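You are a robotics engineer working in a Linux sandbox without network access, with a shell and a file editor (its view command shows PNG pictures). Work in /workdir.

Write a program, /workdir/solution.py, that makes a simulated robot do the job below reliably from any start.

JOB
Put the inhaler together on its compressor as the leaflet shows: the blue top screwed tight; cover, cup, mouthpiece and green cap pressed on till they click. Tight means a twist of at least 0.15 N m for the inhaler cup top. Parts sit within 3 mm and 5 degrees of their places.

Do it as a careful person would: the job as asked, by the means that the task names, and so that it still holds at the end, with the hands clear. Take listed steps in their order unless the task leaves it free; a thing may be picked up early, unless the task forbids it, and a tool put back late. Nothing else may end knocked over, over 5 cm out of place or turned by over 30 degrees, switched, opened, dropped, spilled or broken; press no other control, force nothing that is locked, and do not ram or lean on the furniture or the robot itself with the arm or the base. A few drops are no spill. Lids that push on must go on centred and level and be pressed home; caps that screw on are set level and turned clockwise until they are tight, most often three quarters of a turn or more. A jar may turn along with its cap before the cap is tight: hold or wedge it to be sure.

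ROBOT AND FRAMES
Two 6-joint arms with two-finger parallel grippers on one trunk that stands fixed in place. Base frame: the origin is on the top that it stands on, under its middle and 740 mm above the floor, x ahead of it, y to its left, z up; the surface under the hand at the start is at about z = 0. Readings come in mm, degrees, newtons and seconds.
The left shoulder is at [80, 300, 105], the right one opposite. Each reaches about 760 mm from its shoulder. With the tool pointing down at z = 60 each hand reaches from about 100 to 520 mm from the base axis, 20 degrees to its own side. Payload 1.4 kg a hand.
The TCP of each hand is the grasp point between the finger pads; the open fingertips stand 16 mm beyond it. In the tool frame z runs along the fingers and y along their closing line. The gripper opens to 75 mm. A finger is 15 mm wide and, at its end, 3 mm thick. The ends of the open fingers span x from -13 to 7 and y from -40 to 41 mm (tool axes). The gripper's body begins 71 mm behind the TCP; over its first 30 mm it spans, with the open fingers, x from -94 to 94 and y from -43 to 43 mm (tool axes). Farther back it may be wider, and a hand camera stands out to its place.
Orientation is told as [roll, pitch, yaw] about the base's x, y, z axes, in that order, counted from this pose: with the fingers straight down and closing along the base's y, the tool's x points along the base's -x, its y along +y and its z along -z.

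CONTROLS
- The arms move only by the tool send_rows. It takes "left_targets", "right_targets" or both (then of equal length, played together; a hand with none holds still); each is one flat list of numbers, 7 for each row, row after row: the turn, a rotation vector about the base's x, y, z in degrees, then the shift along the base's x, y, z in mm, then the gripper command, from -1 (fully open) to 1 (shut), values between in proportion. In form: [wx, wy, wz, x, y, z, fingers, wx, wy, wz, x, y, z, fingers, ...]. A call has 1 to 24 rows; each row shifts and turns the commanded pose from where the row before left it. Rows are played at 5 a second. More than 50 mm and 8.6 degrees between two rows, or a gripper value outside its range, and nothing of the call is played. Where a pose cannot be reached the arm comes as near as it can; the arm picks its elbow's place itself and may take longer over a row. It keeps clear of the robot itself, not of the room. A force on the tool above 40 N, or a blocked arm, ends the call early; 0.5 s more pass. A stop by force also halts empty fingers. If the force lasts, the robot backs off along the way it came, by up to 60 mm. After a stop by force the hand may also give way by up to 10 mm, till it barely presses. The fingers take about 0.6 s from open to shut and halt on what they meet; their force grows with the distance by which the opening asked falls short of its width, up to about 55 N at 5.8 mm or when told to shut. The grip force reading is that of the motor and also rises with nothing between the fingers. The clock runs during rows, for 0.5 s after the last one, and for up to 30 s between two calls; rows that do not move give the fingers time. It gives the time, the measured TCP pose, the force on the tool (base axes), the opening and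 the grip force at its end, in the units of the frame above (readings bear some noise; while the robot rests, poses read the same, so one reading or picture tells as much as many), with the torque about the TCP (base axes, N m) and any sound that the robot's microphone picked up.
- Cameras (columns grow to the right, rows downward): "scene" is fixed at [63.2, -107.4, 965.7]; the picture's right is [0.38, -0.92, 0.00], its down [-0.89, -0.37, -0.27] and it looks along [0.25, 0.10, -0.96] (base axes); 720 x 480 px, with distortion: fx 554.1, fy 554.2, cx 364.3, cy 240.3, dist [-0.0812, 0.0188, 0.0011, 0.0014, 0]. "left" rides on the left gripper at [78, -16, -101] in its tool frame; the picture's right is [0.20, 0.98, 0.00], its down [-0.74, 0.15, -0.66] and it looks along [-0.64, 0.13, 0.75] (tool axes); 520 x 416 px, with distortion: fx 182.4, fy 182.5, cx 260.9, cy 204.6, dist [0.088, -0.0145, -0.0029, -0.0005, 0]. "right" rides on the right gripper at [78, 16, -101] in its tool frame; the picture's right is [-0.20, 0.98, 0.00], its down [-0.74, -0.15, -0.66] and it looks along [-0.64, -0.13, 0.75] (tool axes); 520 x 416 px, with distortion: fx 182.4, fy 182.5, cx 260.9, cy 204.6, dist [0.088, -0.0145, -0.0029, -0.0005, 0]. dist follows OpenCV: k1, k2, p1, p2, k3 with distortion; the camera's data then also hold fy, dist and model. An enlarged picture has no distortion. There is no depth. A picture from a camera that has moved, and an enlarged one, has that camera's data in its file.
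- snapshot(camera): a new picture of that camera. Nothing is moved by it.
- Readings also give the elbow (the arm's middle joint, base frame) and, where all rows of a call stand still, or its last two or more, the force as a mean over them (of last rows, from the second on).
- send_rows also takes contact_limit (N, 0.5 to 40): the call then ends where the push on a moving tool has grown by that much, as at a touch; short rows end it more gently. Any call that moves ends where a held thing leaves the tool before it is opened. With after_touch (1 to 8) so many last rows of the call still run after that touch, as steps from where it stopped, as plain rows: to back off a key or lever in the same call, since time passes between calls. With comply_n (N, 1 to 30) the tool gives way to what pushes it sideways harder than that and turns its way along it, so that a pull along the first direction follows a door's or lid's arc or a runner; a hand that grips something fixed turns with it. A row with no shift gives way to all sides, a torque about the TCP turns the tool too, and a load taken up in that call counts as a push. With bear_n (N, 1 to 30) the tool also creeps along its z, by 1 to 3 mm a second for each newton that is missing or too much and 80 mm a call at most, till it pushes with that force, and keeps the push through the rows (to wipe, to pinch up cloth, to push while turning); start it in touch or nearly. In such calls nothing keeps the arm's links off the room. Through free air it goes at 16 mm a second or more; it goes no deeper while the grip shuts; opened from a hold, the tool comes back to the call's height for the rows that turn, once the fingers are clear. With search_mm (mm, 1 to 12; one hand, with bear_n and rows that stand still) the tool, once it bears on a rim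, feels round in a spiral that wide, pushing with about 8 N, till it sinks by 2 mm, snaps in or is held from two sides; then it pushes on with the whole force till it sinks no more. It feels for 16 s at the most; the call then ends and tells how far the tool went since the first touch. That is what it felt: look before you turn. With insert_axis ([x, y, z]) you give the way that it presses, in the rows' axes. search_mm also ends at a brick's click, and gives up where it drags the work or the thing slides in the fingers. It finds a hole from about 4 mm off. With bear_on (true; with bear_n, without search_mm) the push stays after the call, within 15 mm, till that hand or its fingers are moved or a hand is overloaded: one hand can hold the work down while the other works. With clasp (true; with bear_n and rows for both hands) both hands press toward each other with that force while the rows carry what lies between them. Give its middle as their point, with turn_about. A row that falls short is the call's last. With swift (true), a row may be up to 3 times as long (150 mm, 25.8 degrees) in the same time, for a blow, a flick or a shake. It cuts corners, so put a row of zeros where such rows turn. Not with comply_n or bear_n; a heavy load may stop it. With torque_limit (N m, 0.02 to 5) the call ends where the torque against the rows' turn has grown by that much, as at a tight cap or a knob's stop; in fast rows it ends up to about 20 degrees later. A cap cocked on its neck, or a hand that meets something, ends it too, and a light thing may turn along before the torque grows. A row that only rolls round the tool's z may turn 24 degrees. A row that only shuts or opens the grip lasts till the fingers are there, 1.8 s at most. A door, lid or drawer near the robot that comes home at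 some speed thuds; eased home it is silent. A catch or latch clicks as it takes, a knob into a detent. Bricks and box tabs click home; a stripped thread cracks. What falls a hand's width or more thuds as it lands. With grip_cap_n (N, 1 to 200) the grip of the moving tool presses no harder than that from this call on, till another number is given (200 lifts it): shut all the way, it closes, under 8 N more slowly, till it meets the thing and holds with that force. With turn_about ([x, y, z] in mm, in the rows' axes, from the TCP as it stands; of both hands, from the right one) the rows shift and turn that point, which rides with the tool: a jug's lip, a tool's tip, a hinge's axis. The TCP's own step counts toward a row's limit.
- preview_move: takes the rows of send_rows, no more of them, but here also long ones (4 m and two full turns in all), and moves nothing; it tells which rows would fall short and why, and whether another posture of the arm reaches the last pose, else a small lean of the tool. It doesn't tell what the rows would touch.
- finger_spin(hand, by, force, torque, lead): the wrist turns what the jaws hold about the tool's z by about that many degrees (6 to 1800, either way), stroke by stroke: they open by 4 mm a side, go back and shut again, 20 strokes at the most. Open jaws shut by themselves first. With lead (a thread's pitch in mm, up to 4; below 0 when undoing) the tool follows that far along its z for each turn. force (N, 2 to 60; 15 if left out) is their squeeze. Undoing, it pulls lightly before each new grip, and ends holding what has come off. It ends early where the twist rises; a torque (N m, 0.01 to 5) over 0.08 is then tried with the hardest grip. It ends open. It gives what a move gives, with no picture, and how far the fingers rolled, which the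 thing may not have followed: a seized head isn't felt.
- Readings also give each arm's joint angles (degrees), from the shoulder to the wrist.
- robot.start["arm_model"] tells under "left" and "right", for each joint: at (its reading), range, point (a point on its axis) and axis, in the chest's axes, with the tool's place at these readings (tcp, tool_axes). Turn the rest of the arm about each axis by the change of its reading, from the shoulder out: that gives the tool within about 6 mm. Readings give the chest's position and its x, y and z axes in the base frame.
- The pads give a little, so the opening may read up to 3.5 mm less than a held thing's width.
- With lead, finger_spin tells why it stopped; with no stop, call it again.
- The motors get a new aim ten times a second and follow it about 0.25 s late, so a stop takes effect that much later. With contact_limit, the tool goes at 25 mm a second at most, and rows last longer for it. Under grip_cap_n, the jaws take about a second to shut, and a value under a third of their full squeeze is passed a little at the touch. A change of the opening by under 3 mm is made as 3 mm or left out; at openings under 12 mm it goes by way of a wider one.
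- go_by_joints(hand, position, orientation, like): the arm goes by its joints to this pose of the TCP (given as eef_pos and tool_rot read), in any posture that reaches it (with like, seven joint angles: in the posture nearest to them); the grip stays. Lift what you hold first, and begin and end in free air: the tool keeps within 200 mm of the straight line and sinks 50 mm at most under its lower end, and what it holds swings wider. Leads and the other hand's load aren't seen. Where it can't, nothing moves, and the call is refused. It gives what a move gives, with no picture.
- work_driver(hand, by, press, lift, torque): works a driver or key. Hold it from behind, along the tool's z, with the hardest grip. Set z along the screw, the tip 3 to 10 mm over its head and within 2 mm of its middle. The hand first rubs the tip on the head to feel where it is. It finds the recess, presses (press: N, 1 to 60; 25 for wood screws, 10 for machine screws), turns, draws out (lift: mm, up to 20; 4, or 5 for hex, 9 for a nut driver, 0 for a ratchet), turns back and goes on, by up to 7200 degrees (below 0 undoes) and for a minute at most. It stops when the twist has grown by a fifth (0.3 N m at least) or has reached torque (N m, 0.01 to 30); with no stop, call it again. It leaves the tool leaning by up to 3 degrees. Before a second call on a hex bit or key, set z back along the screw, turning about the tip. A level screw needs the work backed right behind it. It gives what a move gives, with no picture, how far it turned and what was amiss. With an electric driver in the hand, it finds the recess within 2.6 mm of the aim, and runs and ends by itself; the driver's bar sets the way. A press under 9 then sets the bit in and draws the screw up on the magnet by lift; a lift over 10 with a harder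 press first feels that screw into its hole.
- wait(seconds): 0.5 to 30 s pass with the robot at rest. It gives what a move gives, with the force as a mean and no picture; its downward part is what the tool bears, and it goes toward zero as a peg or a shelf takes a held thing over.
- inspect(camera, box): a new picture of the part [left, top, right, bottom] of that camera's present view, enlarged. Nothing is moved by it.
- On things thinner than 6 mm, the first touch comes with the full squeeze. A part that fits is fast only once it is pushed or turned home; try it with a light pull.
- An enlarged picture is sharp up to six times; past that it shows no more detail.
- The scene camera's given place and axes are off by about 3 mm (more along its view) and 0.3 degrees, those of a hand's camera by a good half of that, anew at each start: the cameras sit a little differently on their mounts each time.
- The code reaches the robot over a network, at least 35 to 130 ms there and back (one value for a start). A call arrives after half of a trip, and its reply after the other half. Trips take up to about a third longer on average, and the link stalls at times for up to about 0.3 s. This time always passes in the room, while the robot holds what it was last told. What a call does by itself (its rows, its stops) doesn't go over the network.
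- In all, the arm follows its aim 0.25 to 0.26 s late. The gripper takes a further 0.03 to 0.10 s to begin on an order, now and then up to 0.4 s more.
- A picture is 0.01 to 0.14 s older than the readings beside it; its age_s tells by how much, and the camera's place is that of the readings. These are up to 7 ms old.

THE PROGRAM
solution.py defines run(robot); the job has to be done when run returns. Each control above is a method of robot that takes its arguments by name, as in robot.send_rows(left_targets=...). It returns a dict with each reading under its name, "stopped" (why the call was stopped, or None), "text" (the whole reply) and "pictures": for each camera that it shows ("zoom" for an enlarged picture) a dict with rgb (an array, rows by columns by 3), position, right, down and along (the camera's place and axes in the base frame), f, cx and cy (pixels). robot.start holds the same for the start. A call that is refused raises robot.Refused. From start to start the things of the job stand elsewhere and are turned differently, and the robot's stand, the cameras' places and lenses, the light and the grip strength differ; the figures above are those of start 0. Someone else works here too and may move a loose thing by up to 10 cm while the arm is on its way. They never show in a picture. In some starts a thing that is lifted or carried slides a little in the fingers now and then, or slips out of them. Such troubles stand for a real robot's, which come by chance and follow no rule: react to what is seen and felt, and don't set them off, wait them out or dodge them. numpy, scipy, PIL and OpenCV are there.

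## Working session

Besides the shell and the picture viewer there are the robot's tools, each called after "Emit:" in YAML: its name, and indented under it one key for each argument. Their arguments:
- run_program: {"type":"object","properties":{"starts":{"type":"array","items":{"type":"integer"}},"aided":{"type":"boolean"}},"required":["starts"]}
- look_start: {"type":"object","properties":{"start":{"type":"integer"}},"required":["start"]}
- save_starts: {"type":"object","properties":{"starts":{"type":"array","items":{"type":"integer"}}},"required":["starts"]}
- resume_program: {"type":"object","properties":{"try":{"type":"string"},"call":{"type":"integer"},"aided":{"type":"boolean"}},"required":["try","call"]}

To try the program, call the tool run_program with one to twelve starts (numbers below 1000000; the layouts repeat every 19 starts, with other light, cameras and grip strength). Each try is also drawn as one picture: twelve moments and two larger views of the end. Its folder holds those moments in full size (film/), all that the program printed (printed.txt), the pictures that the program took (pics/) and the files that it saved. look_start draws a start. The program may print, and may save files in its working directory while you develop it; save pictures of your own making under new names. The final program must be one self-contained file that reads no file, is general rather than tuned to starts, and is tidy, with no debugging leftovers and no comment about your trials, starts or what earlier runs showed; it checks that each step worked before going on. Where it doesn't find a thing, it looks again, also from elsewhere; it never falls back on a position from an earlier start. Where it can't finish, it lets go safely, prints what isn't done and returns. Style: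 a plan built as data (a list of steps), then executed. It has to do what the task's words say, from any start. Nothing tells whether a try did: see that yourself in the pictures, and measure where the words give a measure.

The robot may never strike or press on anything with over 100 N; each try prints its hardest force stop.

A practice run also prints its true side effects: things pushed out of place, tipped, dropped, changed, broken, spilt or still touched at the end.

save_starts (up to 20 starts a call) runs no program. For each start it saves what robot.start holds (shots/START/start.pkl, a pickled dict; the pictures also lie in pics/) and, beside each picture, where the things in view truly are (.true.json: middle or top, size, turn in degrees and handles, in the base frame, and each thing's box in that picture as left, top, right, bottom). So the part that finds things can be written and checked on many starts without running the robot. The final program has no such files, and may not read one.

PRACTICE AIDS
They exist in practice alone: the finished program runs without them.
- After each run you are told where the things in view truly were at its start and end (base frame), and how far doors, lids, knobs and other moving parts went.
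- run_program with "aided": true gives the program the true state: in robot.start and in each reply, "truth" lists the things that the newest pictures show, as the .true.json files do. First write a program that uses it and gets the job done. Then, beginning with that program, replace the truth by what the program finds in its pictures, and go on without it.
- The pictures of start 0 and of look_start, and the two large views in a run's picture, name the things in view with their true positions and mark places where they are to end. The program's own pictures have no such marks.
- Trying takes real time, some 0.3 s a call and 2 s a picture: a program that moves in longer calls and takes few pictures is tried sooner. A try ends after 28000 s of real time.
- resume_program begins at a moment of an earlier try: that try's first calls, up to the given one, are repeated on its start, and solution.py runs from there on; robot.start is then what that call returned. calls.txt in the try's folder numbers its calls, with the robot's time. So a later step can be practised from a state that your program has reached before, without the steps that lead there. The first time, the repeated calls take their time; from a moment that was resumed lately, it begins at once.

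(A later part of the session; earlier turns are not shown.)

```bash
cd /workdir && cat src/find.py && cat src/geo.py
```

```text
# ---------------------------------------------------------------- finding things

CELL = 2.5
TABLE_GRID = np.stack(np.meshgrid(np.arange(40.0, 620.0, CELL), np.arange(-540.0, 540.0, CELL), indexing="ij"), -1)


def from_above(view, z, things=()):
    """The picture's colours laid out on the table's grid at a height, and where it shows that grid."""
    points = np.dstack([TABLE_GRID, np.full(TABLE_GRID.shape[:2], z)])
    coarse = points[::2, ::2]
    seen = view.sees(coarse.reshape(-1, 3), things, 3.0).reshape(coarse.shape[:2])
    return view.sample(view.project(points)), np.kron(seen, np.ones((2, 2), np.float32))


def peaks(score, count, apart):
    """Value, row and column of the highest places of a map."""
    score, found = score.astype(np.float32), []
    for _ in range(count):
        _, value, _, (column, row) = cv2.minMaxLoc(score)
        found.append((value, row, column))
        cv2.circle(score, (column, row), apart, -1e9, -1)
    return found


def best_places(layers, stencil, reach, yaws, count=1):
    """Level poses where maps agree best with a stencil, which gives each map's weights at points of its own frame."""
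    n = int(reach / CELL)
    offsets = np.stack(np.meshgrid(*[np.arange(-n, n + 1) * CELL] * 2, indexing="ij"), -1)
    found = []
    for yaw in yaws:
        weights = stencil(*np.moveaxis(offsets @ spin(2, yaw)[:2, :2], -1, 0))
        score = sum(cv2.filter2D(np.float32(layer), -1, np.float32(w), borderType=cv2.BORDER_CONSTANT)
                    for layer, w in zip(layers, weights))
        found += [(value, pose(spin(2, yaw), (*TABLE_GRID[i, j], 0))) for value, i, j in peaks(score, min(count, 2), 16)]
    best = []
    for _, T in sorted(found, key=lambda f: -f[0]):
        if len(best) < count and all(np.any(np.greater(gap(T, B), (25, 25))) for B in best):
            best.append(T)
    return best


def within(x, y, half):
    return (np.abs(x) < half[0]) & (np.abs(y) < half[1])


def share(mask):
    return mask / mask.sum()


def levelled(T):
    return pose(spin(2, bearing(T[:3, 0])), T[:3, 3] * (1, 1, 0))


def find_board(view):
    """The board's pose and the move that brings the view into agreement with its being level, or None."""
    colours, seen = from_above(view, BOARD_TOP)
    mat = (likeness(colours, MAT * (1, 1, 1.4, 1.4)) - 0.4) * seen
    T, = best_places([mat], lambda x, y: [2.0 * within(x, y, MAT_HALF) - within(x, y, MAT_HALF + 25)], 330,
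                     np.arange(-110, -69, 2.0))
    rough = 1.0 if view.eye[2] > 400 else 3.0
    result = fit([(view, SHAPES["board"], T, 1.0)], motions_of(np.eye(3) * 4 * rough, np.diag([0.3, 0.3, 0.8]) * rough),
                 T[:3, 3], searches=3)
    if result.support < 0.45 or result.count < 50:
        return None
    found = result.move @ T
    return levelled(found), levelled(found) @ inv(found)


def compressor_guesses(view, world):
    """Where a white box with a pale blue disc may stand on the board: white at all its heights, and not so around."""
    def stencil(x, y):
        body, disc = within(x, y, (76, 46)), np.hypot(x - SPIGOT, y) < 21
        rim = within(x, y, (104, 74)) & ~within(x, y, (88, 58))
        return [share(body) - 0.7 * share(rim), 0.5 * share(disc) - 0.5 * share((np.hypot(x - SPIGOT, y) < 36) & ~disc),
                share(body)]

    levels = [from_above(view, z) for z in (18.0, 45.0, DECK)]
    white = np.min([likeness(colours, WHITE * (1, 1, 1.3, 1.3)) * seen + 0.35 * (1 - seen) for colours, seen in levels], 0)
    colours, seen = levels[-1]
    on_board = world.inside_board(np.dstack([TABLE_GRID, 0 * seen])) > -30
    return best_places([white, likeness(colours, PALE_BLUE) * seen, on_board], stencil, 130, range(0, 360, 8), 6)


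def assembly_items(views, world, T):
    """What to fit for the compressor at T with the parts that are on it."""
    members = [("compressor", T, 1.0)] + [(name, T @ PARTS[name].seat, 0.2 if SHAPES[name].clear else 0.6)
                                          for name in world.fitted if name not in ("filter", "cone")]
    return [(view, SHAPES[name], P, weight) for view in views for name, P, weight in members]


def find_leaflet(view, world):
    """The pose of the leaflet's lower edge: where the table's colour gives way to white behind the board."""
    colours, seen = from_above(view, 1.0, world.things(skip=("board", "leaflet")))
    behind = apply(inv(world.places["board"]), np.dstack([TABLE_GRID, 0 * seen]))[..., 1] - BOARD_HALF[1]
    white = (likeness(colours, WHITE * (1, 1, 1.3, 1.3)) - 0.4) * seen * (behind > 4)
    return best_places([white], lambda x, y: [np.sign(y) * within(x, y, (210, 20))], 225, np.arange(-104, -75, 1.5))[0]


def part_spots(view, world, name, height=20.0, count=5):
    """Places on the table, or on the compressor, that look most like a part: round blobs of its colour and size."""
    part = PARTS[name]
    colours, seen = from_above(view, height, world.things(skip=("board", "peg", name)))
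    if height > DECK:
        seen *= world.room(np.dstack([TABLE_GRID, 0 * seen + DECK - 3]), skip=(name,)) < 8
    size = 0.8 * part.bands[0][0] / CELL
    alike = cv2.GaussianBlur(np.float32(likeness(colours, part.shape.colour) * seen), (0, 0), size)
    xx, xy, yy = (cv2.Sobel(alike, -1, 2 - n, n) * size ** 2 / 4 for n in range(3))
    roundness = -(xx + yy) / 2 - np.hypot((xx - yy) / 2, xy)
    return [np.array([*TABLE_GRID[i, j], height]) for value, i, j in peaks(roundness, count, 16) if value > 0.05]


def silhouette(view, shape, T, scale, size):
    mask = np.zeros(size, np.uint8)
    for piece in shape.pieces:
        outline = cv2.convexHull(np.float32((view.project(apply(T, piece)) + 0.5) * scale - 0.5))
        cv2.fillConvexPoly(mask, np.rint(outline * 8).astype(np.int32), 1, shift=3)
    return mask


def fit_resting(view, world, name, T, loose=2.0):
    """Fit a part that lies on the table or the board. Across the board's edge it may lean."""
    part = PARTS[name]
    middle = apply(T, part.shape.centre)
    inside = world.inside_board(apply(T, part.points))
    astride = inside.min() < 2 and inside.max() > -2 or middle[2] > DECK
    upright = abs(T[2, 2]) > 0.7
    turns = list(np.eye(3)[:2] * (7.0 if astride else 0.7))
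    if not (upright and part.round):
        turns += [UP * 2.5 * loose] + ([] if part.round or upright else [T[:3, 2] * 3.0])
    motions = motions_of(np.diag([loose, loose, 2.5 if astride else 1.0]), turns)
    return fit([(view, part.shape, T, 1.0)], motions, middle, world.things(skip=(name,)))


Sighting = namedtuple("Sighting", "T score")


def recognise(view, world, name, spot, guesses=(), reach=30.0):
    """Try a part near a spot in all the ways it can rest; the best of them, with a score from 0 to 1."""
    part = PARTS[name]
    scale = min(1.0, np.linalg.norm(spot - view.eye) / view.f[0] / 0.9)
    alike = cv2.resize(np.float32(likeness(view.features, part.shape.colour)), None, fx=scale, fy=scale,
                       interpolation=cv2.INTER_AREA)
    pixels = (np.indices(alike.shape)[::-1].reshape(2, -1).T + 0.5) / scale - 0.5
    on_level = view.on_level(pixels, spot[2])
    seen = view.sees(on_level, world.things(skip=(name, "board", "peg"))).reshape(alike.shape)
    alike = np.where(seen, alike, np.float32(0.3))
    allowed = (np.linalg.norm(on_level - spot, axis=1) < reach).reshape(alike.shape)

    def stencil(T):
        inner = silhouette(view, part.shape, T, scale, alike.shape)
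        band = cv2.dilate(inner, np.ones((9, 9), np.uint8)) - inner
        return np.float32(inner / max(inner.sum(), 1) - 0.7 * band / max(band.sum(), 1))

    starts = [(T, 1.0) for T in guesses]
    for R, height, likely in part.rests:
        tries = []
        for yaw in range(0, 360, 360 if part.round and abs(R[2, 2]) > 0.99 else 12):
            T = pose(spin(2, yaw) @ R, UP * (height + world.level(spot)))
            T = shifted(T, (spot - apply(T, part.shape.centre)) * (1, 1, 0))
            middle = apply(T, part.shape.centre)
            weights = stencil(T)
            anchor = np.rint((view.project(middle) + 0.5) * scale - 0.5).astype(int)
            x, y, w, h = cv2.boundingRect(np.uint8(weights != 0))
            if not (x <= anchor[0] < x + w and y <= anchor[1] < y + h):
                continue
            score = cv2.filter2D(alike, -1, weights[y:y + h, x:x + w], anchor=tuple((anchor - (x, y)).tolist()))
            value, row, column = peaks(np.where(allowed, score, -1), 1, 1)[0]
            uv = view.project(middle) + ((column, row) - anchor) / scale
            lift = world.level(view.on_level(uv, middle[2])) - world.level(spot)
            tries.append((value, shifted(T, view.on_level(uv, middle[2] + lift) - middle)))
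        kept = []
        for _, T in sorted(tries, key=lambda t: -t[0]):
            if len(kept) < (4 if part.shape.clear else 2) and all(gap(T, K)[1] > 30 for K in kept):
                kept.append(T)
        starts += [(T, likely) for T in kept]
        if kept and R[2, 2] > 0.99 and abs(world.inside_board(kept[0][:3, 3])) < part.shape.radius:
            starts.append((turned(kept[0], np.cross(UP, world.off_board(spot)) * 16, apply(kept[0], part.shape.centre)), likely))
    best = Sighting(None, 0.0)
    for T, likely in starts:
        result = fit_resting(view, world, name, T)
        T = result.move @ T
        points = apply(T, part.points)
        shown = view.sees(points, world.things(skip=(name, "board", "peg"))).mean()
        score = 0.7 * result.support + 0.4 * np.sum(alike * stencil(T)) - 0.08 * (1 - likely)
        score *= min(1.0, 0.3 + shown)
        if score > best.score:
            best = Sighting(T, score)
    return best
import contextlib
import functools
import itertools
import math
from collections import Counter, namedtuple

import cv2
import numpy as np
from scipy.sparse.csgraph import dijkstra
from scipy.spatial import ConvexHull
from scipy.spatial.transform import Rotation

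UP = np.array([0.0, 0.0, 1.0])
TOOL_DOWN = np.diag([-1.0, 1.0, -1.0])
SIDE = {"left": 1.0, "right": -1.0}
OTHER = {"left": "right", "right": "left"}


# ---------------------------------------------------------------- geometry

def unit(v):
    v = np.asarray(v, float)
    return v / max(np.linalg.norm(v), 1e-12)


def turn(rotvec_deg):
    return cv2.Rodrigues(np.radians(np.asarray(rotvec_deg, float)))[0]


def turn_of(R):
    return np.degrees(Rotation.from_matrix(R).as_rotvec())


def angle(a, b):
    return math.degrees(math.atan2(np.linalg.norm(np.cross(a, b)), np.dot(a, b)))


def swing(a, b):
    """The least rotation that takes direction a to direction b."""
    return turn(unit(np.cross(a, b)) * angle(a, b))


def heading(deg):
    return np.array([math.cos(math.radians(deg)), math.sin(math.radians(deg)), 0.0])


def bearing(v):
    return math.degrees(math.atan2(v[1], v[0]))


def wrap(deg):
    return (deg + 180.0) % 360.0 - 180.0


def spin(axis, deg):
    """Rotations about the x, y or z axis (0, 1, 2) by one angle or an array of them."""
    a = np.radians(deg)
    i, j = (axis + 1) % 3, (axis + 2) % 3
    R = np.zeros(np.shape(a) + (3, 3))
    R[..., axis, axis] = 1.0
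    R[..., i, i] = R[..., j, j] = np.cos(a)
    R[..., j, i], R[..., i, j] = np.sin(a), -np.sin(a)
    return R


def pose(R=np.eye(3), p=(0, 0, 0)):
    T = np.zeros(np.broadcast_shapes(np.shape(R)[:-2], np.shape(p)[:-1]) + (4, 4))
    T[..., :3, :3], T[..., :3, 3], T[..., 3, 3] = R, p, 1.0
    return T


def inv(T):
    return pose(T[:3, :3].T, -T[:3, :3].T @ T[:3, 3])


def apply(T, points):
    return np.asarray(points, float) @ T[:3, :3].T + T[:3, 3]


def shifted(T, by):
    return pose(T[..., :3, :3], T[..., :3, 3] + by)


def turned(T, rotvec_deg, about):
    R = turn(rotvec_deg)
    return pose(R @ T[:3, :3], about + R @ (T[:3, 3] - about))


def backed(T, by):
    """The tool drawn back along its fingers."""
    return shifted(T, -by * T[..., :3, 2])


def gap(A, B):
    """Distance (mm) and angle (degrees) between two poses."""
    return np.linalg.norm(A[:3, 3] - B[:3, 3]), np.linalg.norm(turn_of(A[:3, :3] @ B[:3, :3].T))


def blend(A, B, s):
    return pose(turn(turn_of(B[:3, :3] @ A[:3, :3].T) * s) @ A[:3, :3], A[:3, 3] + (B[:3, 3] - A[:3, 3]) * s)


def axes(z, x_hint):
    z = unit(z)
    x = unit(np.asarray(x_hint, float) - np.dot(x_hint, z) * z)
    return np.column_stack([x, np.cross(z, x), z])


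def tool_axes(yaw, lean=0.0):
    """Fingers down with the camera behind them, seen along yaw; then leaning forward by lean."""
    return spin(2, yaw) @ spin(1, np.negative(lean)) @ TOOL_DOWN


def off_segment(points, a, b):
    """Distance of points from the straight piece between a and b."""
    d, span = points - a, b - a
    s = np.clip(np.sum(d * span, -1) / np.sum(span * span, -1), 0, 1)
    return np.linalg.norm(d - s[..., None] * span, axis=-1)


# ---------------------------------------------------------------- arm kinematics

FOOT = {hand: np.array([60.0, 300.0 * s, 105.0]) for hand, s in SIDE.items()}
UPPER_ARM, FOREARM, WRIST_LINK = 264.0, math.hypot(245.0, 60.0), 74.0
FOREARM_RISE = math.degrees(math.atan2(60.0, 245.0))
WRIST_IN_TOOL = np.array([-44.0, 0.0, -166.2])
JOINT_LOW = np.array([-148.0, -88.0, 25.0, -88.0, 15.0, -118.0])
JOINT_HIGH = np.array([148.0, 118.0, 175.0, 88.0, 165.0, 118.0])
STIFFNESS = np.radians([80.0, 80.0, 80.0, 10.0, 10.0, 10.0])  # N m per degree


def chain(hand, q):
    """Tool pose, joint points and joint axes for six joint angles, or for an array of such."""
    s = SIDE[hand]
    q = np.moveaxis(np.asarray(q, float), -1, 0)
    plane = spin(2, -s * q[0])
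    shoulder = FOOT[hand] + 20.0 * plane[..., 0]
    elbow = shoulder + UPPER_ARM * (plane @ spin(1, q[1]))[..., 2]
    knuckle = elbow + FOREARM * (plane @ spin(1, q[1] + q[2] - FOREARM_RISE))[..., 2]
    link = plane @ spin(1, q[1] + q[2] + q[3] - 180.0)
    wrist = knuckle - WRIST_LINK * link[..., 2]
    R = link @ spin(0, s * (q[4] - 90.0)) @ spin(2, s * q[5]) @ TOOL_DOWN
    across = plane[..., 1]
    points = np.stack([shoulder - 20.0 * plane[..., 0], shoulder, elbow, knuckle, wrist, wrist], -2)
    joint_axes = np.stack([-s * plane[..., 2], across, across, across, s * link[..., 0], -s * R[..., 2]], -2)
    return pose(R, wrist - R @ WRIST_IN_TOOL), points, joint_axes


def joints_for(hand, T):
    """Joint angles for tool poses, with the elbow up. A pose that is too far gives a stretched arm."""
    s = SIDE[hand]
    R = T[..., :3, :3]
    w = T[..., :3, 3] + R @ WRIST_IN_TOOL - FOOT[hand]
    yaw = np.arctan2(w[..., 1], w[..., 0])
    R = spin(2, -np.degrees(yaw)) @ R
    lean = np.arctan2(R[..., 0, 2], -R[..., 2, 2])
    side = np.arcsin(np.clip(R[..., 1, 2], -1, 1))
    r = np.hypot(w[..., 0], w[..., 1]) - 20.0 - WRIST_LINK * np.sin(lean)
    h = w[..., 2] + WRIST_LINK * np.cos(lean)
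    d = np.clip(np.hypot(r, h), 20.0, UPPER_ARM + FOREARM - 1e-6)
    q2 = np.arctan2(r, h) - np.arccos((UPPER_ARM ** 2 + d * d - FOREARM ** 2) / (2 * UPPER_ARM * d))
    q3 = math.radians(FOREARM_RISE) + np.arccos((d * d - UPPER_ARM ** 2 - FOREARM ** 2) / (2 * UPPER_ARM * FOREARM))
    ahead = np.cos(lean)[..., None] * R[..., 0, :] + np.sin(lean)[..., None] * R[..., 2, :]
    q6 = np.arctan2(-ahead[..., 1], -ahead[..., 0])
    return np.degrees(np.stack([-s * yaw, q2, q3, math.pi - lean - q2 - q3, math.pi / 2 + s * side, s * q6], -1))


def joint_room(q):
    """Degrees left to the nearest joint limit; below zero where q is out of reach."""
    return np.minimum(q - JOINT_LOW, JOINT_HIGH - q).min(-1)


def joint_rates(hand, q, point=None):
    """For each joint: how a point on the tool shifts (mm) and the tool turns (degrees) per degree."""
    T, points, joint_axes = chain(hand, q)
    point = T[..., :3, 3] if point is None else point
    return np.concatenate([np.radians(np.cross(joint_axes, point[..., None, :] - points)), joint_axes], -1)


def lead_for(hand, q, force, point=None):
    """By how much the soft joints must be aimed past q to push with a force (N) at a point of the tool."""
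    return np.degrees(joint_rates(hand, q, point)[..., :3]) @ force / 1000.0 / STIFFNESS
```

```bash
cd /workdir && cat src/debug.py && cat build.sh && cat tools/off.py tools/t22.py tools/mockall.sh
```

```text
# ================================================================ development only
import pickle, time, traceback
np.set_printoptions(precision=1, suppress=True, linewidth=200)
LOG = open('log.txt', 'w'); T0 = time.time(); STATE = dict(n=0, tag='', truth={}, fits=[], rig=None)
KEY={'compressor':'compr','filter':'felt','cover':'cover','cup':'medic','cone':'cone','top':'cup top','mouthpiece':'mouth','cap':'valve','board':'board','leaflet':'leaflet'}
def log(*a):
    print(f"[{STATE['rig'].readings['t'] if STATE['rig'] else 0:6.1f}]", *a, file=LOG, flush=True)
def true_of(name):
    for k, o in STATE['truth'].items():
        if KEY[name] in k: return f"{name} true {o['centre']} yaw {o['yaw']} tilt {o['tilt']} z {o['foot_top_z']}"
_call = Rig.call
def call(self, control, **kw):
    STATE['rig'] = self
    r = _call(self, control, **kw)
    STATE['text'] = r['text'] if control == 'send_rows' else STATE.get('text')
    for o in r.get('truth') or (): STATE['truth'][o['name']] = o
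    if r.get('heard') or r.get('stopped'):
        log('   >>', control, r.get('stopped'), r.get('heard'))
    return r
Rig.call = call
def overlay(view, things, name, text=''):
    sc = 1.0 if view.f[0] > 400 else 1.5
    im = cv2.resize(view.rgb[..., ::-1], None, fx=sc, fy=sc, interpolation=cv2.INTER_CUBIC).copy()
    for shape, T in things:
        e = visible_edges(view, shape, T, [(s, P) for s, P in things if s is not shape])
        for p, k in zip((view.project(e[:, :3]) + 0.5) * sc - 0.5, e[:, 9]):
            cv2.circle(im, tuple(np.round(p * 16).astype(int)), 14, [(0,0,255),(0,255,0),(255,0,255),(0,255,255)][int(k)], -1, cv2.LINE_AA, 4)
    if view.eye[2] < 400: im = im[::-1, ::-1].copy()
    STATE['n'] += 1
    for col, th in (((0,0,0),3), ((255,255,255),1)): cv2.putText(im, f"{STATE['n']} {name} {text}", (3, 18), 0, .6, col, th, cv2.LINE_AA)
    cv2.imwrite(f"ov{STATE['n']:03d}.jpg", im)
    return f"ov{STATE['n']:03d}"
def hook(owner, name, after):
    f = owner[name] if isinstance(owner, dict) else getattr(owner, name)
    def g(*a, **k):
        t = time.time(); r = f(*a, **k); after(r, time.time() - t, *a, **k); return r
    if isinstance(owner, dict): owner[name] = g
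    else: setattr(owner, name, g)
_view = Eyes.view
def view_(self, *a, **k):
    STATE['view'] = v = _view(self, *a, **k); return v
Eyes.view = view_
def tilt(T): return angle(T[:3, 2], UP)
def a_rec(r, dt, view, world, name, spot, *a, **k):
    if r.T is None: return log(' recognise', name, 'nothing')
    log(' recognise', name, f'{r.score:.2f}', apply(r.T, PARTS[name].shape.centre), f'tilt {tilt(r.T):.0f} dir {bearing(r.T[:3,2]):.0f} {dt:.1f}s', overlay(view, [(SHAPES[name], r.T)], name, f'{r.score:.2f}'), true_of(name) or '')
hook(globals(), 'recognise', a_rec)
_fit = fit
def fit(items, *a, **k):
    r = _fit(items, *a, **k); STATE.setdefault('sups', []).append(r.support); STATE['prev'] = STATE.get('fit', (r,))[0]; STATE['fit'] = (r, items); STATE['fits'] = [f for f in STATE['fits'] if f[1] is items] + [(r, items)]; return r
def fit_pics(tag):
    r, items = STATE['fit']; views = []
    for it in items:
        if not any(it[0] is v for v in views): views.append(it[0])
    return ' '.join(overlay(v, [(s, r.move @ T) for w, s, T, _ in items if w is v], tag, f'{r.support:.2f}') for v in views)
def a_cor(ok, dt, self, arm, items, others, pivot, noise, enough=0, sign=-1):
    STATE['fit'] = max(STATE['fits'], key=lambda f: f[0].evidence); STATE['fits'] = []
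    res = STATE['fit'][0]; tag = 'above' if sign > 0 else 'wide' if noise[0] > 1 else 'close'
    log(' ', tag, arm.hand[0], 'ok' if ok else 'FAIL', f'sup {res.support:.2f} n {res.count:.0f}', apply(res.move, pivot) - pivot, turn_of(res.move[:3, :3]), 'err', arm.error, fit_pics(tag))
hook(Eyes, 'correct', a_cor)
def a_grip(r, dt, self, arm, view=None):
    res, items = STATE['fit']; T = items[0][2]; R = arm.tool[:3, :3]; sups = '/'.join(f"{s:.2f}" for s in STATE['sups'][:2]) + '/'
    if len(STATE['sups']) > 2: sups += 'MULTI'
    res = res._replace(support=max(STATE['sups']))
    res = res._replace(move=arm.tool @ arm.held.grip @ inv(T)); STATE['fit'] = res, items
    log('  grip', arm.held.name, f'sup {sups}{res.support:.2f} n {res.count:.0f}', (arm.held.grip - STATE['grip0'])[:3, 3], turn_of(arm.held.grip[:3, :3] @ STATE['grip0'][:3, :3].T), 'op', arm.read('opening'), arm.read('finger_force'), fit_pics('grip') if view is None or res.support < .4 else '')
hook(Eyes, 'check_grip', a_grip)
_cg = Eyes.check_grip
def cg(self, arm, view=None):
    STATE['sups'] = []; STATE['grip0'] = arm.held.grip; _cg(self, arm, view)
Eyes.check_grip = cg
def a_plan(m, dt, world, arms, name, **k):
    G = inv(m.start) @ m.pick
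    log('plan', name, m.arm.hand, 'final' if m.final else f'via {m.goal[:3,3]} tilt {tilt(m.goal):.0f}', f'w {m.width} alpha {angle(G[:3,2], -UP):.0f} h {G[2,3]:.0f} q', m.arm.joints_at(m.pick).round().astype(int), m.arm.joints_at(m.goal @ inv(m.start) @ m.pick).round().astype(int), f'{dt:.1f}s')
hook(globals(), 'plan_move', a_plan)
hook(globals(), 'plan_drop', lambda m, dt, world, arm: log('DROP', arm.held.name, m.goal[:3, 3], f'tilt {tilt(m.goal):.0f} unseen {arm.held.unseen}'))
def a_turn(m, dt, world, arms, name):
    G = inv(m.start) @ m.pick
    log('turn', name, m.arm.hand, m.final, f'sweep {m.sweep:.0f} w {m.width} alpha {angle(G[:3,2], -UP):.0f} h {G[2,3]:.0f} q', m.arm.joints_at(m.pick).round().astype(int), m.arm.joints_at(m.goal @ inv(m.start) @ m.pick).round().astype(int), f'{dt:.1f}s')
hook(globals(), 'plan_turn', a_turn)
hook(globals(), 'route', lambda r, dt, *a, **k: log(' route', len(r), f'{dt:.1f}s') if dt > 2 else None)
def true_centre(name):
    return next((o for k, o in STATE['truth'].items() if KEY[name] in k), None)
def snapshot_of(eyes, arm, tag):
    return dict(tag=tag, hand=arm.hand, name=arm.held.name, grip=arm.held.grip, tool=arm.tool, mount=eyes.mounts[arm.hand], opening=arm.read('opening'), cast=eyes.casts[arm.hand], pics=list(STATE['pics'][-(2 if tag == 'seat' else 1):]), places=dict(eyes.world.places), fitted=list(eyes.world.fitted), part=true_centre(arm.held.name), comp=true_centre('compressor'))
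STATE['pics'] = []; DUMP = []
_picture = Rig.picture
def picture(self, camera, box=None):
    p = _picture(self, camera, box)
    if camera != 'scene': STATE['pics'] = STATE['pics'][-1:] + [p]
    return p
Rig.picture = picture
def a_seat(_, dt, self, arm, name):
    h = arm.tool @ arm.held.grip; seat = self.world.seat(name); err = ''
    o, c = true_centre(name), true_centre('compressor')
    if o and c:
        pts = PARTS[name].points; mid = (pts.min(0) + pts.max(0)) / 2
        true_seat = apply(pose(spin(2, c['yaw']), (*c['centre'][:2], 0)), PARTS[name].seat[:3, 3])
        e = apply(h, mid) - seat[:3, 3] - (np.array(o['centre']) - true_seat)
        ahead = unit((seat[:3, 3] - apply(arm.tool, self.mounts[arm.hand][:3, 3])) * (1, 1, 0))
        err = f"ERR {e @ ahead:.1f} {e @ np.cross(UP, ahead):.1f} {e[2]:.1f} truetilt {o['tilt']}" + (f" trueyaw {wrap(o['yaw'] - c['yaw']):.1f}" if name == 'mouthpiece' else '')
    log('seat', name, 'miss', h[:3, 3] - seat[:3, 3], f'tilt {angle(h[:3,2], seat[:3,2]):.1f}', f'yaw {wrap(bearing(h[:3,0]) - bearing(seat[:3,0])):.1f}' if name == 'mouthpiece' else '', err)
    STATE['last_seat'] = snapshot_of(self, arm, 'seat')
def dump(x):
    if STATE['truth']:
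        with open('dump.pkl', 'ab') as f: pickle.dump(x, f)
def a_trim(_, dt, self, point, goal, within):
    log('  trim' if self.held else '  atpick', apply(self.tool, point) - goal, 'F', np.array(self.read('contact_force')))
hook(Arm, 'trim', a_trim)
_ch = Arm.check_hold
def ch(self):
    held = self.held
    try: _ch(self)
    except Setback:
        v = STATE['job'].eyes.view(self.hand, around(self.tool[:3, 3], 35))
        log('  lost', held.name, 'op', self.read('opening'), 'want', held.width, overlay(v, [(SHAPES[held.name], self.tool @ held.grip)], 'lost'), true_of(held.name)); raise
Arm.check_hold = ch
hook(Eyes, 'sight_seat', a_seat)
def a_onseat(r, dt, self, views, name, like=None):
    seat = self.world.seat(name); o, c, tp = true_centre(name), true_centre('compressor'), true_centre('top')
    more = f" trueyaw {wrap(o['yaw'] - c['yaw']):.1f} topyaw {wrap(tp['yaw'] - c['yaw']) if tp else 0:.1f}" if o and c and name == 'mouthpiece' else ''
    if r.T is None: return log('onseat', name, 'none', *[overlay(v, [(SHAPES[name], seat)], 'onseat') for v in views], true_of(name) or '')
    log('onseat', name, f'{r.score:.2f}', r.T[:3, 3] - seat[:3, 3], f'tilt {tilt(r.T):.1f} yaw {wrap(bearing(r.T[:3,0]) - bearing(seat[:3,0])):.1f}', f'{dt:.0f}s', *[overlay(v, [(SHAPES[name], r.T)], 'onseat', f'{r.score:.2f}') for v in views], true_of(name) or '', more)
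hook(Eyes, 'find_on_seat', a_onseat)
hook(Eyes, 'find_compressor', lambda r, dt, self, *a: log('compressor', *((self.world.places['compressor'][:3, 3], round(bearing(self.world.places['compressor'][:3, 0]), 1), overlay(STATE['view'], [(SHAPES['compressor'], self.world.places['compressor'])], 'comp')) if 'compressor' in self.world.places else ('none',)), true_of('compressor') or ''))
_si = Setback.__init__
def si(self, msg): _si(self, msg); log('SETBACK', msg.split('; the comm')[0], *([STATE['text'][:900].replace(chr(10), ' | ')] if 'short' in msg else []))
Setback.__init__ = si
hook(Job, 'stroke', lambda r, dt, self, arm, first, axis, sweep, *a, **k: log('stroke', f'{7.5 * (len(r) - 1)}/{sweep}', 'off', arm.tool[:3, 3] - arm.tool_at(r[-1])[:3, 3], 'F', np.array(arm.read('contact_force')), 'Mz', arm.read('ft_torque')[2], 'op', arm.read('opening'), arm.read('finger_force')))
hook(Job, 'twist_released', lambda r, dt, self, arm, *a: log(f'  twist {r:.2f}', 'Mz after', arm.read('ft_torque')[2], 'op', arm.read('opening')))
_play = Arm.play
def play(self, aims, *a, **k):
    _play(self, aims, *a, **k)
    import sys
    fr = {}; f = sys._getframe()
    while f: fr.setdefault(f.f_code.co_name, f.f_locals); f = f.f_back
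    if ('press' in fr or 'settle' in fr or 'face' in fr and 'follow' in fr) and self.held:
        h = self.tool @ self.held.grip
        log('  push', 'dip' if 'dip' in fr else 'stir' if 'stir' in fr else 'line' if 'follow' in fr else fr.get('press', {}).get('force', '-'), h[:3, 3] - STATE['job'].world.seat(self.held.name)[:3, 3], 'F', np.array(self.read('contact_force')), 'op', self.read('opening'))
Arm.play = play
hook(Job, '__init__', lambda r, dt, self, robot: STATE.update(job=self))
_co = Job.carry_out
def co(self, name, action):
    if name == 'filter': pickle.dump(self.world.places, open('world.pkl', 'wb'))
    _co(self, name, action); log('DONE', name, f'real {time.time() - T0:.0f}')
Job.carry_out = co
_run = run
_print = print
def print(*a, **k):
    if 'file' in k: _print(*a, **k)
    elif 'trying again' in str(a[0]):
        import sys
        log(*a)
        if not isinstance(sys.exc_info()[1], Setback): log('CRASH', traceback.format_exc()); _print('CRASH')
    else: log(*a); _print(*a)
def run(robot):
    try: _run(robot)
    except Exception: log(traceback.format_exc()); _print('CRASH', traceback.format_exc()[-150:])
TRACE = open('trace.txt', 'w')
_play2 = Arm.play
def play2(self, aims, *a, **k):
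    import sys
    who = '/'.join(sys._getframe(i).f_code.co_name for i in (1, 2, 3)); q0 = self.q
    try: _play2(self, aims, *a, **k)
    finally:
        f = lambda v: ' '.join(f'{x:6.2f}' for x in v)
        odd = [l for l in STATE['text'].split(chr(10)) if not any(l.startswith(p) for p in ('t:', 'left_', 'right_', 'chest', 'truth', 'heard'))]
        _print(f"{self.rig.readings['t']:6.1f} {self.hand[0]} {who[:28]:28s} lag {f(self.q - self.aim)} | moved {f(self.q - q0)} | slack {f(self.slack)} droop {f(self.droop)}", *odd, file=TRACE, flush=True)
Arm.play = play2
#!/bin/bash
# build.sh [extra pieces]
cd /workdir/src; cat geo.py vision.py models.py arm.py find.py plan.py eyes.py job.py $(for f in "$@"; do echo $f.py; done) > ../solution.py; cd ..; python -c "import ast;ast.parse(open('solution.py').read())"; wc -l solution.py
"""helpers: load solution.py (no debug) and saved pictures of runs"""
import json, pickle, os, glob, re, sys, numpy as np, cv2
src = ''.join(open(f'/workdir/src/{n}.py').read() for n in 'geo vision models arm find plan eyes job'.split())
exec(compile(src, 'sol', 'exec'))
np.set_printoptions(precision=2, suppress=True, linewidth=200)
def pic(D, n):
    j = json.load(open(f'{D}/pics/{n}.json')); j['rgb'] = cv2.imread(f'{D}/pics/{n}.png')[..., ::-1].copy(); return j
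class Still:
    class Refused(Exception): pass
    def __init__(s, D, n=None):
        s.D, s.n = D, n; s.start = pickle.load(open('/workdir/shots/12/start.pkl', 'rb'))
        s.start['pictures'] = {c: pic(D, '000_' + c) for c in ('scene', 'left', 'right')}
    def snapshot(s, camera): return {'pictures': {camera: pic(s.D, s.n)}}
def parked_job(D, n):
    job = Job(Still(D, n))
    for arm in job.arms: arm.told = chain(arm.hand, job.parkings(arm)[0])[0]
    wide = job.eyes.view('scene'); found = find_board(wide); job.world.put('board', found[0]); job.eyes.lenses['scene'].T = wide.T = found[1] @ wide.T; job.eyes.balance('scene', wide)
    places = pickle.load(open(f'{D}/world.pkl', 'rb')); job.world.places.update(places)
    return job, wide
exec(open('/workdir/tools/off.py').read())
D = 'runs/024_start32'
job, wide = parked_job(D, '491_scene'); W = job.world
W.put('compressor', pose(spin(2, 164.9), (341, -39.7, 0)))
W.fitted = ['filter', 'cover', 'cup', 'cone', 'top']
for n in W.fitted: W.places[n] = W.seat(n)
view = job.eyes.place('scene', View(pic(D, '492_zoom'), job.eyes.casts['scene']))
for T in [W.places['compressor']] + compressor_guesses(wide) + [pose(spin(2, 155), (336, -34, 0))]:
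    r = fit(assembly_items([view], W, T), motions_of(np.diag([4, 4, 0.5]), [UP * 3]), T[:3, 3]); T2 = r.move @ T
    print(T[:2, 3], round(bearing(T[:3, 0])), '->', T2[:3, 3], round(bearing(T2[:3, 0]), 1), round(r.support, 2), round(r.count))
for it in assembly_items([view], W, T2):
    r = fit([it], motions_of(np.diag([.1, .1, 0.1])), T2[:3, 3], [(s, P) for _, s, P, _ in assembly_items([view], W, T2) if s is not it[1]]); print(round(r.support, 2), round(r.count))
#!/bin/bash
cd /workdir; export OMP_NUM_THREADS=1 OPENBLAS_NUM_THREADS=1
printf '%s\n' "$@" | xargs -P2 -I{} sh -c 'python tools/fake.py {} 2>&1 | tail -2 | tr "\n" " "; echo " setbacks $(grep -c SETBACK /tmp/fake$(echo {} | cut -d" " -f1)/log.txt) via $(grep -c " via " /tmp/fake$(echo {} | cut -d" " -f1)/log.txt)"'
```

```bash
cd /workdir && cat src/models.py
```

```text
# ---------------------------------------------------------------- the things of the job (mm)

MAT, WHITE = np.array([-0.23, -0.34, 0.1, 0.12]), np.array([0.0, 0.0, 0.08, 0.11])
PALE_BLUE = np.array([-0.13, -0.16, 0.07, 0.08])
BOARD_TOP, DECK, SOCKET, SPIGOT = 8.0, 75.6, -45.8, 39.9
BOARD_HALF, MAT_HALF = np.array([265.0, 135.0]), np.array([260.0, 130.0])
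PITCH = 3.0
SEATED = 2.8  # a part that is seen no higher over its seat is down
PEG = np.array([161.0, 65.0, 0.0])


def corners(*spans):
    return np.array(list(itertools.product(*spans)), float)


def board_shape():
    (x, y), z = MAT_HALF, BOARD_TOP
    lines = [line for s in (1, -1) for line in (((12 - x, s * y, z), (x - 12, s * y, z), (0, s, 0), BRIGHTER_OUT),
                                                ((s * x, 12 - y, z), (s * x, y - 12, z), (s, 0, 0), BRIGHTER_OUT))]
    return Group([Hull(corners(*np.outer(BOARD_HALF, (-1, 1)), (0, z - 0.3))), Print(UP, lines, spacing=2.0)])


def compressor_shape():
    body = Block((-84.8, -54.8, 10.8), (84.8, 54.8, DECK), 9.0)
    spigot = Lathe([(0, -1, -1), (3.8, -1, -1), (3.8, 0), (3.8, 11.4, 0), (2.0, 13.3, 0), (0, 13.3)])
    socket = Lathe([(0, -1, -1), (15, -1, -1), (15, 0), (15, 8.5), (14, 9.8), (11, 9.8), (10, 8.5), (10, 0), (0, 0)])
    disc = Print(UP, circles=[(np.array([SPIGOT, 0, DECK]), 21.9, CREASE)])
    return Group([body, disc, (spigot, pose(p=(SPIGOT, 0, DECK))), (socket, pose(p=(SOCKET, 0, DECK)))])


def mouthpiece_shape(colour):
    body = Lathe([(0, 16), (11.4, 16, -1), (11.4, 0), (14.45, 0), (14.45, 38), (11, 38), (11, 45.7), (8.3, 45.7),
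                  (8.3, 20, -1), (0, 20)])
    spout = Lathe([(0, 9, -1), (9.05, 9, -1), (9.05, 13, 0), (9, 24.8, 0), (7.05, 40.6, 0), (7.05, 48.5), (7.9, 48.5),
                   (7.9, 51.5), (5.9, 51.5), (5.9, 30, -1), (0, 30)])
    placing = pose(axes(spin(1, -18.0)[:, 0], (0, 1, 0)) @ np.diag([1.3, 1, 1]), (0, 0, 22.5))
    return Group([body, (spout, placing)], colour)


def hand_shape(width):
    """The fingers and the gripper's body, in the tool's frame."""
    sections = ((-5, 6, 16, 2.5), (-19, 7, 0, 5), (-36, 7, -20, 10), (-72, 7, -48, 30), (-95, 7, -56, 30))
    fingers = [Hull([(x, s * (width / 2 + t), z) for back, front, z, thick in pair for x in (back, front)
                     for t in (0, thick)]) for s in (1, -1) for pair in (sections[:3], sections[2:])]
    return Group(fingers + [Hull(corners((-95, 11), (-70, 70), (-54, -90))), Hull(corners((-75, -12), (-32, 32), (-90, -190)))])


def hand_balls(hand):
    """Spheres that fill the shut fingers, the gripper's body and its camera: middle, radius, finger (1, -1 or 0)."""
    rows = ((14.5, 1.5, (5.5, 0.5, -4.5)), (9, 2, (5, -3, -10)), (2, 2.8, (4.5, -5, -14.5)), (-7, 3.7, (3.5, -9, -21)),
            (-18, 5.5, (1.5, -14, -29)), (-31, 9, (-1, -21, -40)), (-46, 14, (-5, -32, -58)), (-57, 15, (-83,)))
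    balls = [(x, s * r, z, r, s) for z, r, xs in rows for x in xs for s in (1, -1)]
    balls += [(x, y, -74, 19, 0) for x in (-5, -42, -79) for y in (-33, 0, 33)]
    balls += [(-44, 0, z, 33, 0) for z in (-105, -135, -165)]
    balls += [(x, -SIDE[hand] * x / 5, -112, 11, 0) for x in (5, 25, 45, 65)] + [(88, -SIDE[hand] * 17, -105, 20, 0)]
    return np.array(balls, float)


HAND_BALLS = {hand: hand_balls(hand) for hand in SIDE}
FINGERTIPS = 30  # so many of the spheres come first
LINK_BALLS = np.array([np.r_[np.eye(6)[k] * (1 - s) + np.eye(6)[k + 1] * s, radius]
                       for k, radius, count in ((1, 46, 6), (2, 46, 6), (3, 40, 2)) for s in np.arange(count) / count])


def hand_middles(hand, T, width):
    """Where the hand's spheres lie, for one or many tool poses and openings."""
    balls = HAND_BALLS[hand]
    local = balls[:, :3] + np.multiply.outer(np.divide(width, 2), np.outer(balls[:, 4], (0, 1, 0)))
    return local @ np.swapaxes(T[..., :3, :3], -1, -2) + T[..., None, :3, 3]


class Part:
    """A loose part: its shape, where the fingers can hold it and how it sits on the compressor.

    bands: (radius, from, to) of its straight walls; seat: its pose on the compressor; squeeze: the grip (N);
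    rests: (turn, height, likelihood) of its ways to lie. Heights over the seat: clear, of what stands there;
    sink, of the rim that takes it; rise, of where it rests before it is pressed or screwed home.
    """

    def __init__(self, shape, bands, seat, sink, squeeze, rests, clicks=False, play=14.0, length=0.0, stroke=0,
                 rise=1.0, clear=0.0):
        self.shape, self.bands, self.seat, self.sink, self.squeeze = shape, bands, seat, sink, squeeze
        self.round, self.clicks, self.play = isinstance(shape, Lathe), clicks, play
        self.length, self.stroke, self.rise, self.clear = length, stroke, rise, max(clear, sink)
        self.flips = [np.eye(4)] + [pose(spin(1, 180), UP * length)] * (self.round and length > 0)
        self.points = np.unique(np.vstack(shape.pieces).round(1), axis=0)
        self.rests = [(R, -(self.points @ R[2]).min(), likely) for R, likely in rests]


def on_deck(x, height, yaw=0.0):
    return pose(spin(2, yaw), (x, 0, DECK + height))


def rests_of(steady, *others):
    return [(spin(1, tilt), 1.0 if tilt in steady else 0.0) for tilt in (*steady, *others)]


PARTS = {
    "filter": Part(Lathe([(0, 0), (8.2, 0), (9.3, 1.3), (9.3, 20.7), (8.2, 22), (0, 22)], np.array([0.08, 0.53, 0.1, 0.17])),
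                   [(9.3, 1.5, 20.5)], on_deck(SOCKET, 0), 10.0, 8.0, rests_of((0, 90)), length=22.0),
    "cover": Part(Lathe([(0, 23), (15.5, 23, -1), (15.5, 0), (18.5, 0), (18.5, 22.7), (16.5, 25.9), (0, 25.9)],
                        np.array([-0.035, -0.055, 0.07, 0.1])),
                  [(18.5, 0, 22.5)], on_deck(SOCKET, 0), 10.0, 25.0, rests_of((0,), 90, 180), clicks=True, clear=22.0),
    "cup": Part(Lathe([(0, 0), (16.7, 0), (18.9, 2), (18.9, 38), (17.2, 38, 0), (17.2, 47, 0), (16.5, 48), (15.5, 48),
                       (15.5, 15, -1), (0, 15)], np.array([-0.07, -0.08, 0.11, 0.17]), clear=True),
                [(18.9, 2, 38)], on_deck(SPIGOT, 0), 13.0, 25.0, rests_of((0, 90), 180), clicks=True, play=22.0),
    "cone": Part(Lathe([(0, 0), (12.7, 0), (12.7, 1, 0), (7.6, 8.2), (7.45, 21, 0), (6, 28.3, 0), (6, 44.7), (5.1, 46), (0, 46)],
                       np.array([0.58, 0.87, 0.25, 0.3])),
                 [(6.0, 29, 44.5)], on_deck(SPIGOT, 16.4), 32.0, 12.0, rests_of((0,), 98.5)),
    "top": Part(Lathe([(0, 12), (18.5, 12, -1), (18.5, 0), (21.8, 0), (21.8, 14), (14.4, 22), (14.4, 26), (11.35, 26), (11.35, 40.4),
                       (10.3, 42.1), (8.8, 42.1), (8.8, 20, -1), (0, 20)], np.array([-0.62, -0.64, 0.27, 0.24])),
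                [(21.8, 0, 14), (11.35, 26, 40.4)], on_deck(SPIGOT, 39.4), 9.5, 25.0, rests_of((0,), 90, 110.5, 180), stroke=75, rise=9.0, clear=23.0),
    "mouthpiece": Part(mouthpiece_shape(np.array([0.01, 0.02, 0.08, 0.12])),
                       [(14.45, 0, 38), (11.0, 38, 45.7)], on_deck(SPIGOT, 65.4, -90), 16.0, 25.0,
                       [(spin(1, 90) @ spin(2, s * 85.3), 1.0) for s in (1, -1)] + rests_of((), 0, 41), clicks=True, play=10.0, length=45.7, rise=7.0),
    "cap": Part(Lathe([(0, 10), (11.3, 10, -1), (11.3, 0), (14.4, 0), (14.4, 10.8), (13.1, 13.2), (0, 13.2)],
                      np.array([-0.7, 0.07, 0.3, 0.22])),
                [(14.4, 0, 10.8)], on_deck(SPIGOT, 103.4), 8.0, 25.0, rests_of((0,), 90, 180), clicks=True),
}
SHAPES = {
    "board": board_shape(),
    "peg": Lathe([(0, 8, -1), (10, 8, -1), (10, 21, -1), (0, 21)]),
    "plates": Group([Hull(corners((20, 100), (200 * s, 400 * s), (0, 10))) for s in (1, -1)]),
    "compressor": compressor_shape(),
    "leaflet": Hull([(x, y, z) for x in (-230, 230) for y, z in ((-2, 0), (120, 268), (195, 0), (195, 268))]),
    **{name: part.shape for name, part in PARTS.items()},
}


class World:
    """Where the things are believed to be. Parts on their seats follow the compressor.

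    handled counts how often each part was taken; shunned lists the tool poses at which the present step went wrong.
    """

    def __init__(self):
        self.places, self.doubted, self.fitted = {"plates": np.eye(4)}, set(), []
        self.handled, self.shunned = Counter(), []

    def put(self, name, T):
        if name in PARTS:
            points = apply(T, PARTS[name].points)
            T = shifted(T, UP * max(0.0, np.max(BOARD_TOP * (self.inside_board(points) > 3) - points[:, 2]) - 0.7))
        if name == "compressor":
            for part in filter(self.on_seat, PARTS):
                self.places[part] = T @ inv(self.places[name]) @ self.places[part]
                self.doubted |= {part} - set(self.fitted)
        if name == "board":
            self.places["peg"] = T @ pose(p=PEG)
        self.places[name] = T
        self.doubted.discard(name)

    def seat(self, name):
        return self.places["compressor"] @ PARTS[name].seat

    def on_seat(self, name):
        """Whether a part was last seen on its seat, however high and however turned."""
        if name not in self.places or "compressor" not in self.places:
            return False
        x, y, z = apply(inv(self.seat(name)), self.places[name][:3, 3])
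        return math.hypot(x, y) < 6 and -6 < z < PARTS[name].sink + 4

    def stands(self, name, high):
        """Whether a part was last seen upright on its seat, and no higher than this."""
        if not self.on_seat(name):
            return False
        off = inv(self.seat(name)) @ self.places[name]
        return math.hypot(*off[:2, 3]) < 3 and off[2, 3] < high and angle(off[:3, 2], UP) < 7

    def yaw_left(self, name, T):
        """By how much a part at pose T has yet to turn clockwise."""
        return 0.0 if PARTS[name].round else wrap(bearing(T[:3, 0]) - bearing(self.seat(name)[:3, 0]))

    def is_home(self, name):
        return self.stands(name, SEATED) and abs(self.yaw_left(name, self.places[name])) < 4

    def righted(self, name):
        """Where a part is. One that stands on its seat is upright and centred, whatever the picture says."""
        T = self.places[name]
        if not self.stands(name, PARTS[name].sink + 3):
            return T
        seat = self.seat(name)[:3, 3]
        return pose(levelled(T)[:3, :3], seat + UP * max(0.0, T[2, 3] - seat[2]))

    def things(self, skip=()):
        return [(SHAPES[name], T) for name, T in self.places.items() if name not in skip]

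    def inside_board(self, point):
        """How far a point lies within the board's outline."""
        return (BOARD_HALF - np.abs(apply(inv(self.places["board"]), point)[..., :2])).min(-1)

    def off_board(self, point):
        """The way from a point out over the board's nearest edge."""
        local = apply(inv(self.places["board"]), point)[:2]
        k = np.argmin(BOARD_HALF - np.abs(local))
        return self.places["board"][:3, k] * np.sign(local[k])

    def level(self, point):
        """The height of what lies under a point."""
        return DECK if point[2] > DECK else BOARD_TOP * np.clip(0.75 + self.inside_board(point) / 20.0, 0, 1)

    def room(self, points, skip=()):
        """Distance from each point to the table and the things on it."""
        room = points[..., 2].copy()
        for shape, T in self.things(skip):
            near = np.sum((points - apply(T, shape.centre)) ** 2, -1) < (shape.radius + 65.0) ** 2
            room[near] = np.minimum(room[near], shape.depth(apply(inv(T), points[near])))
        return room
```

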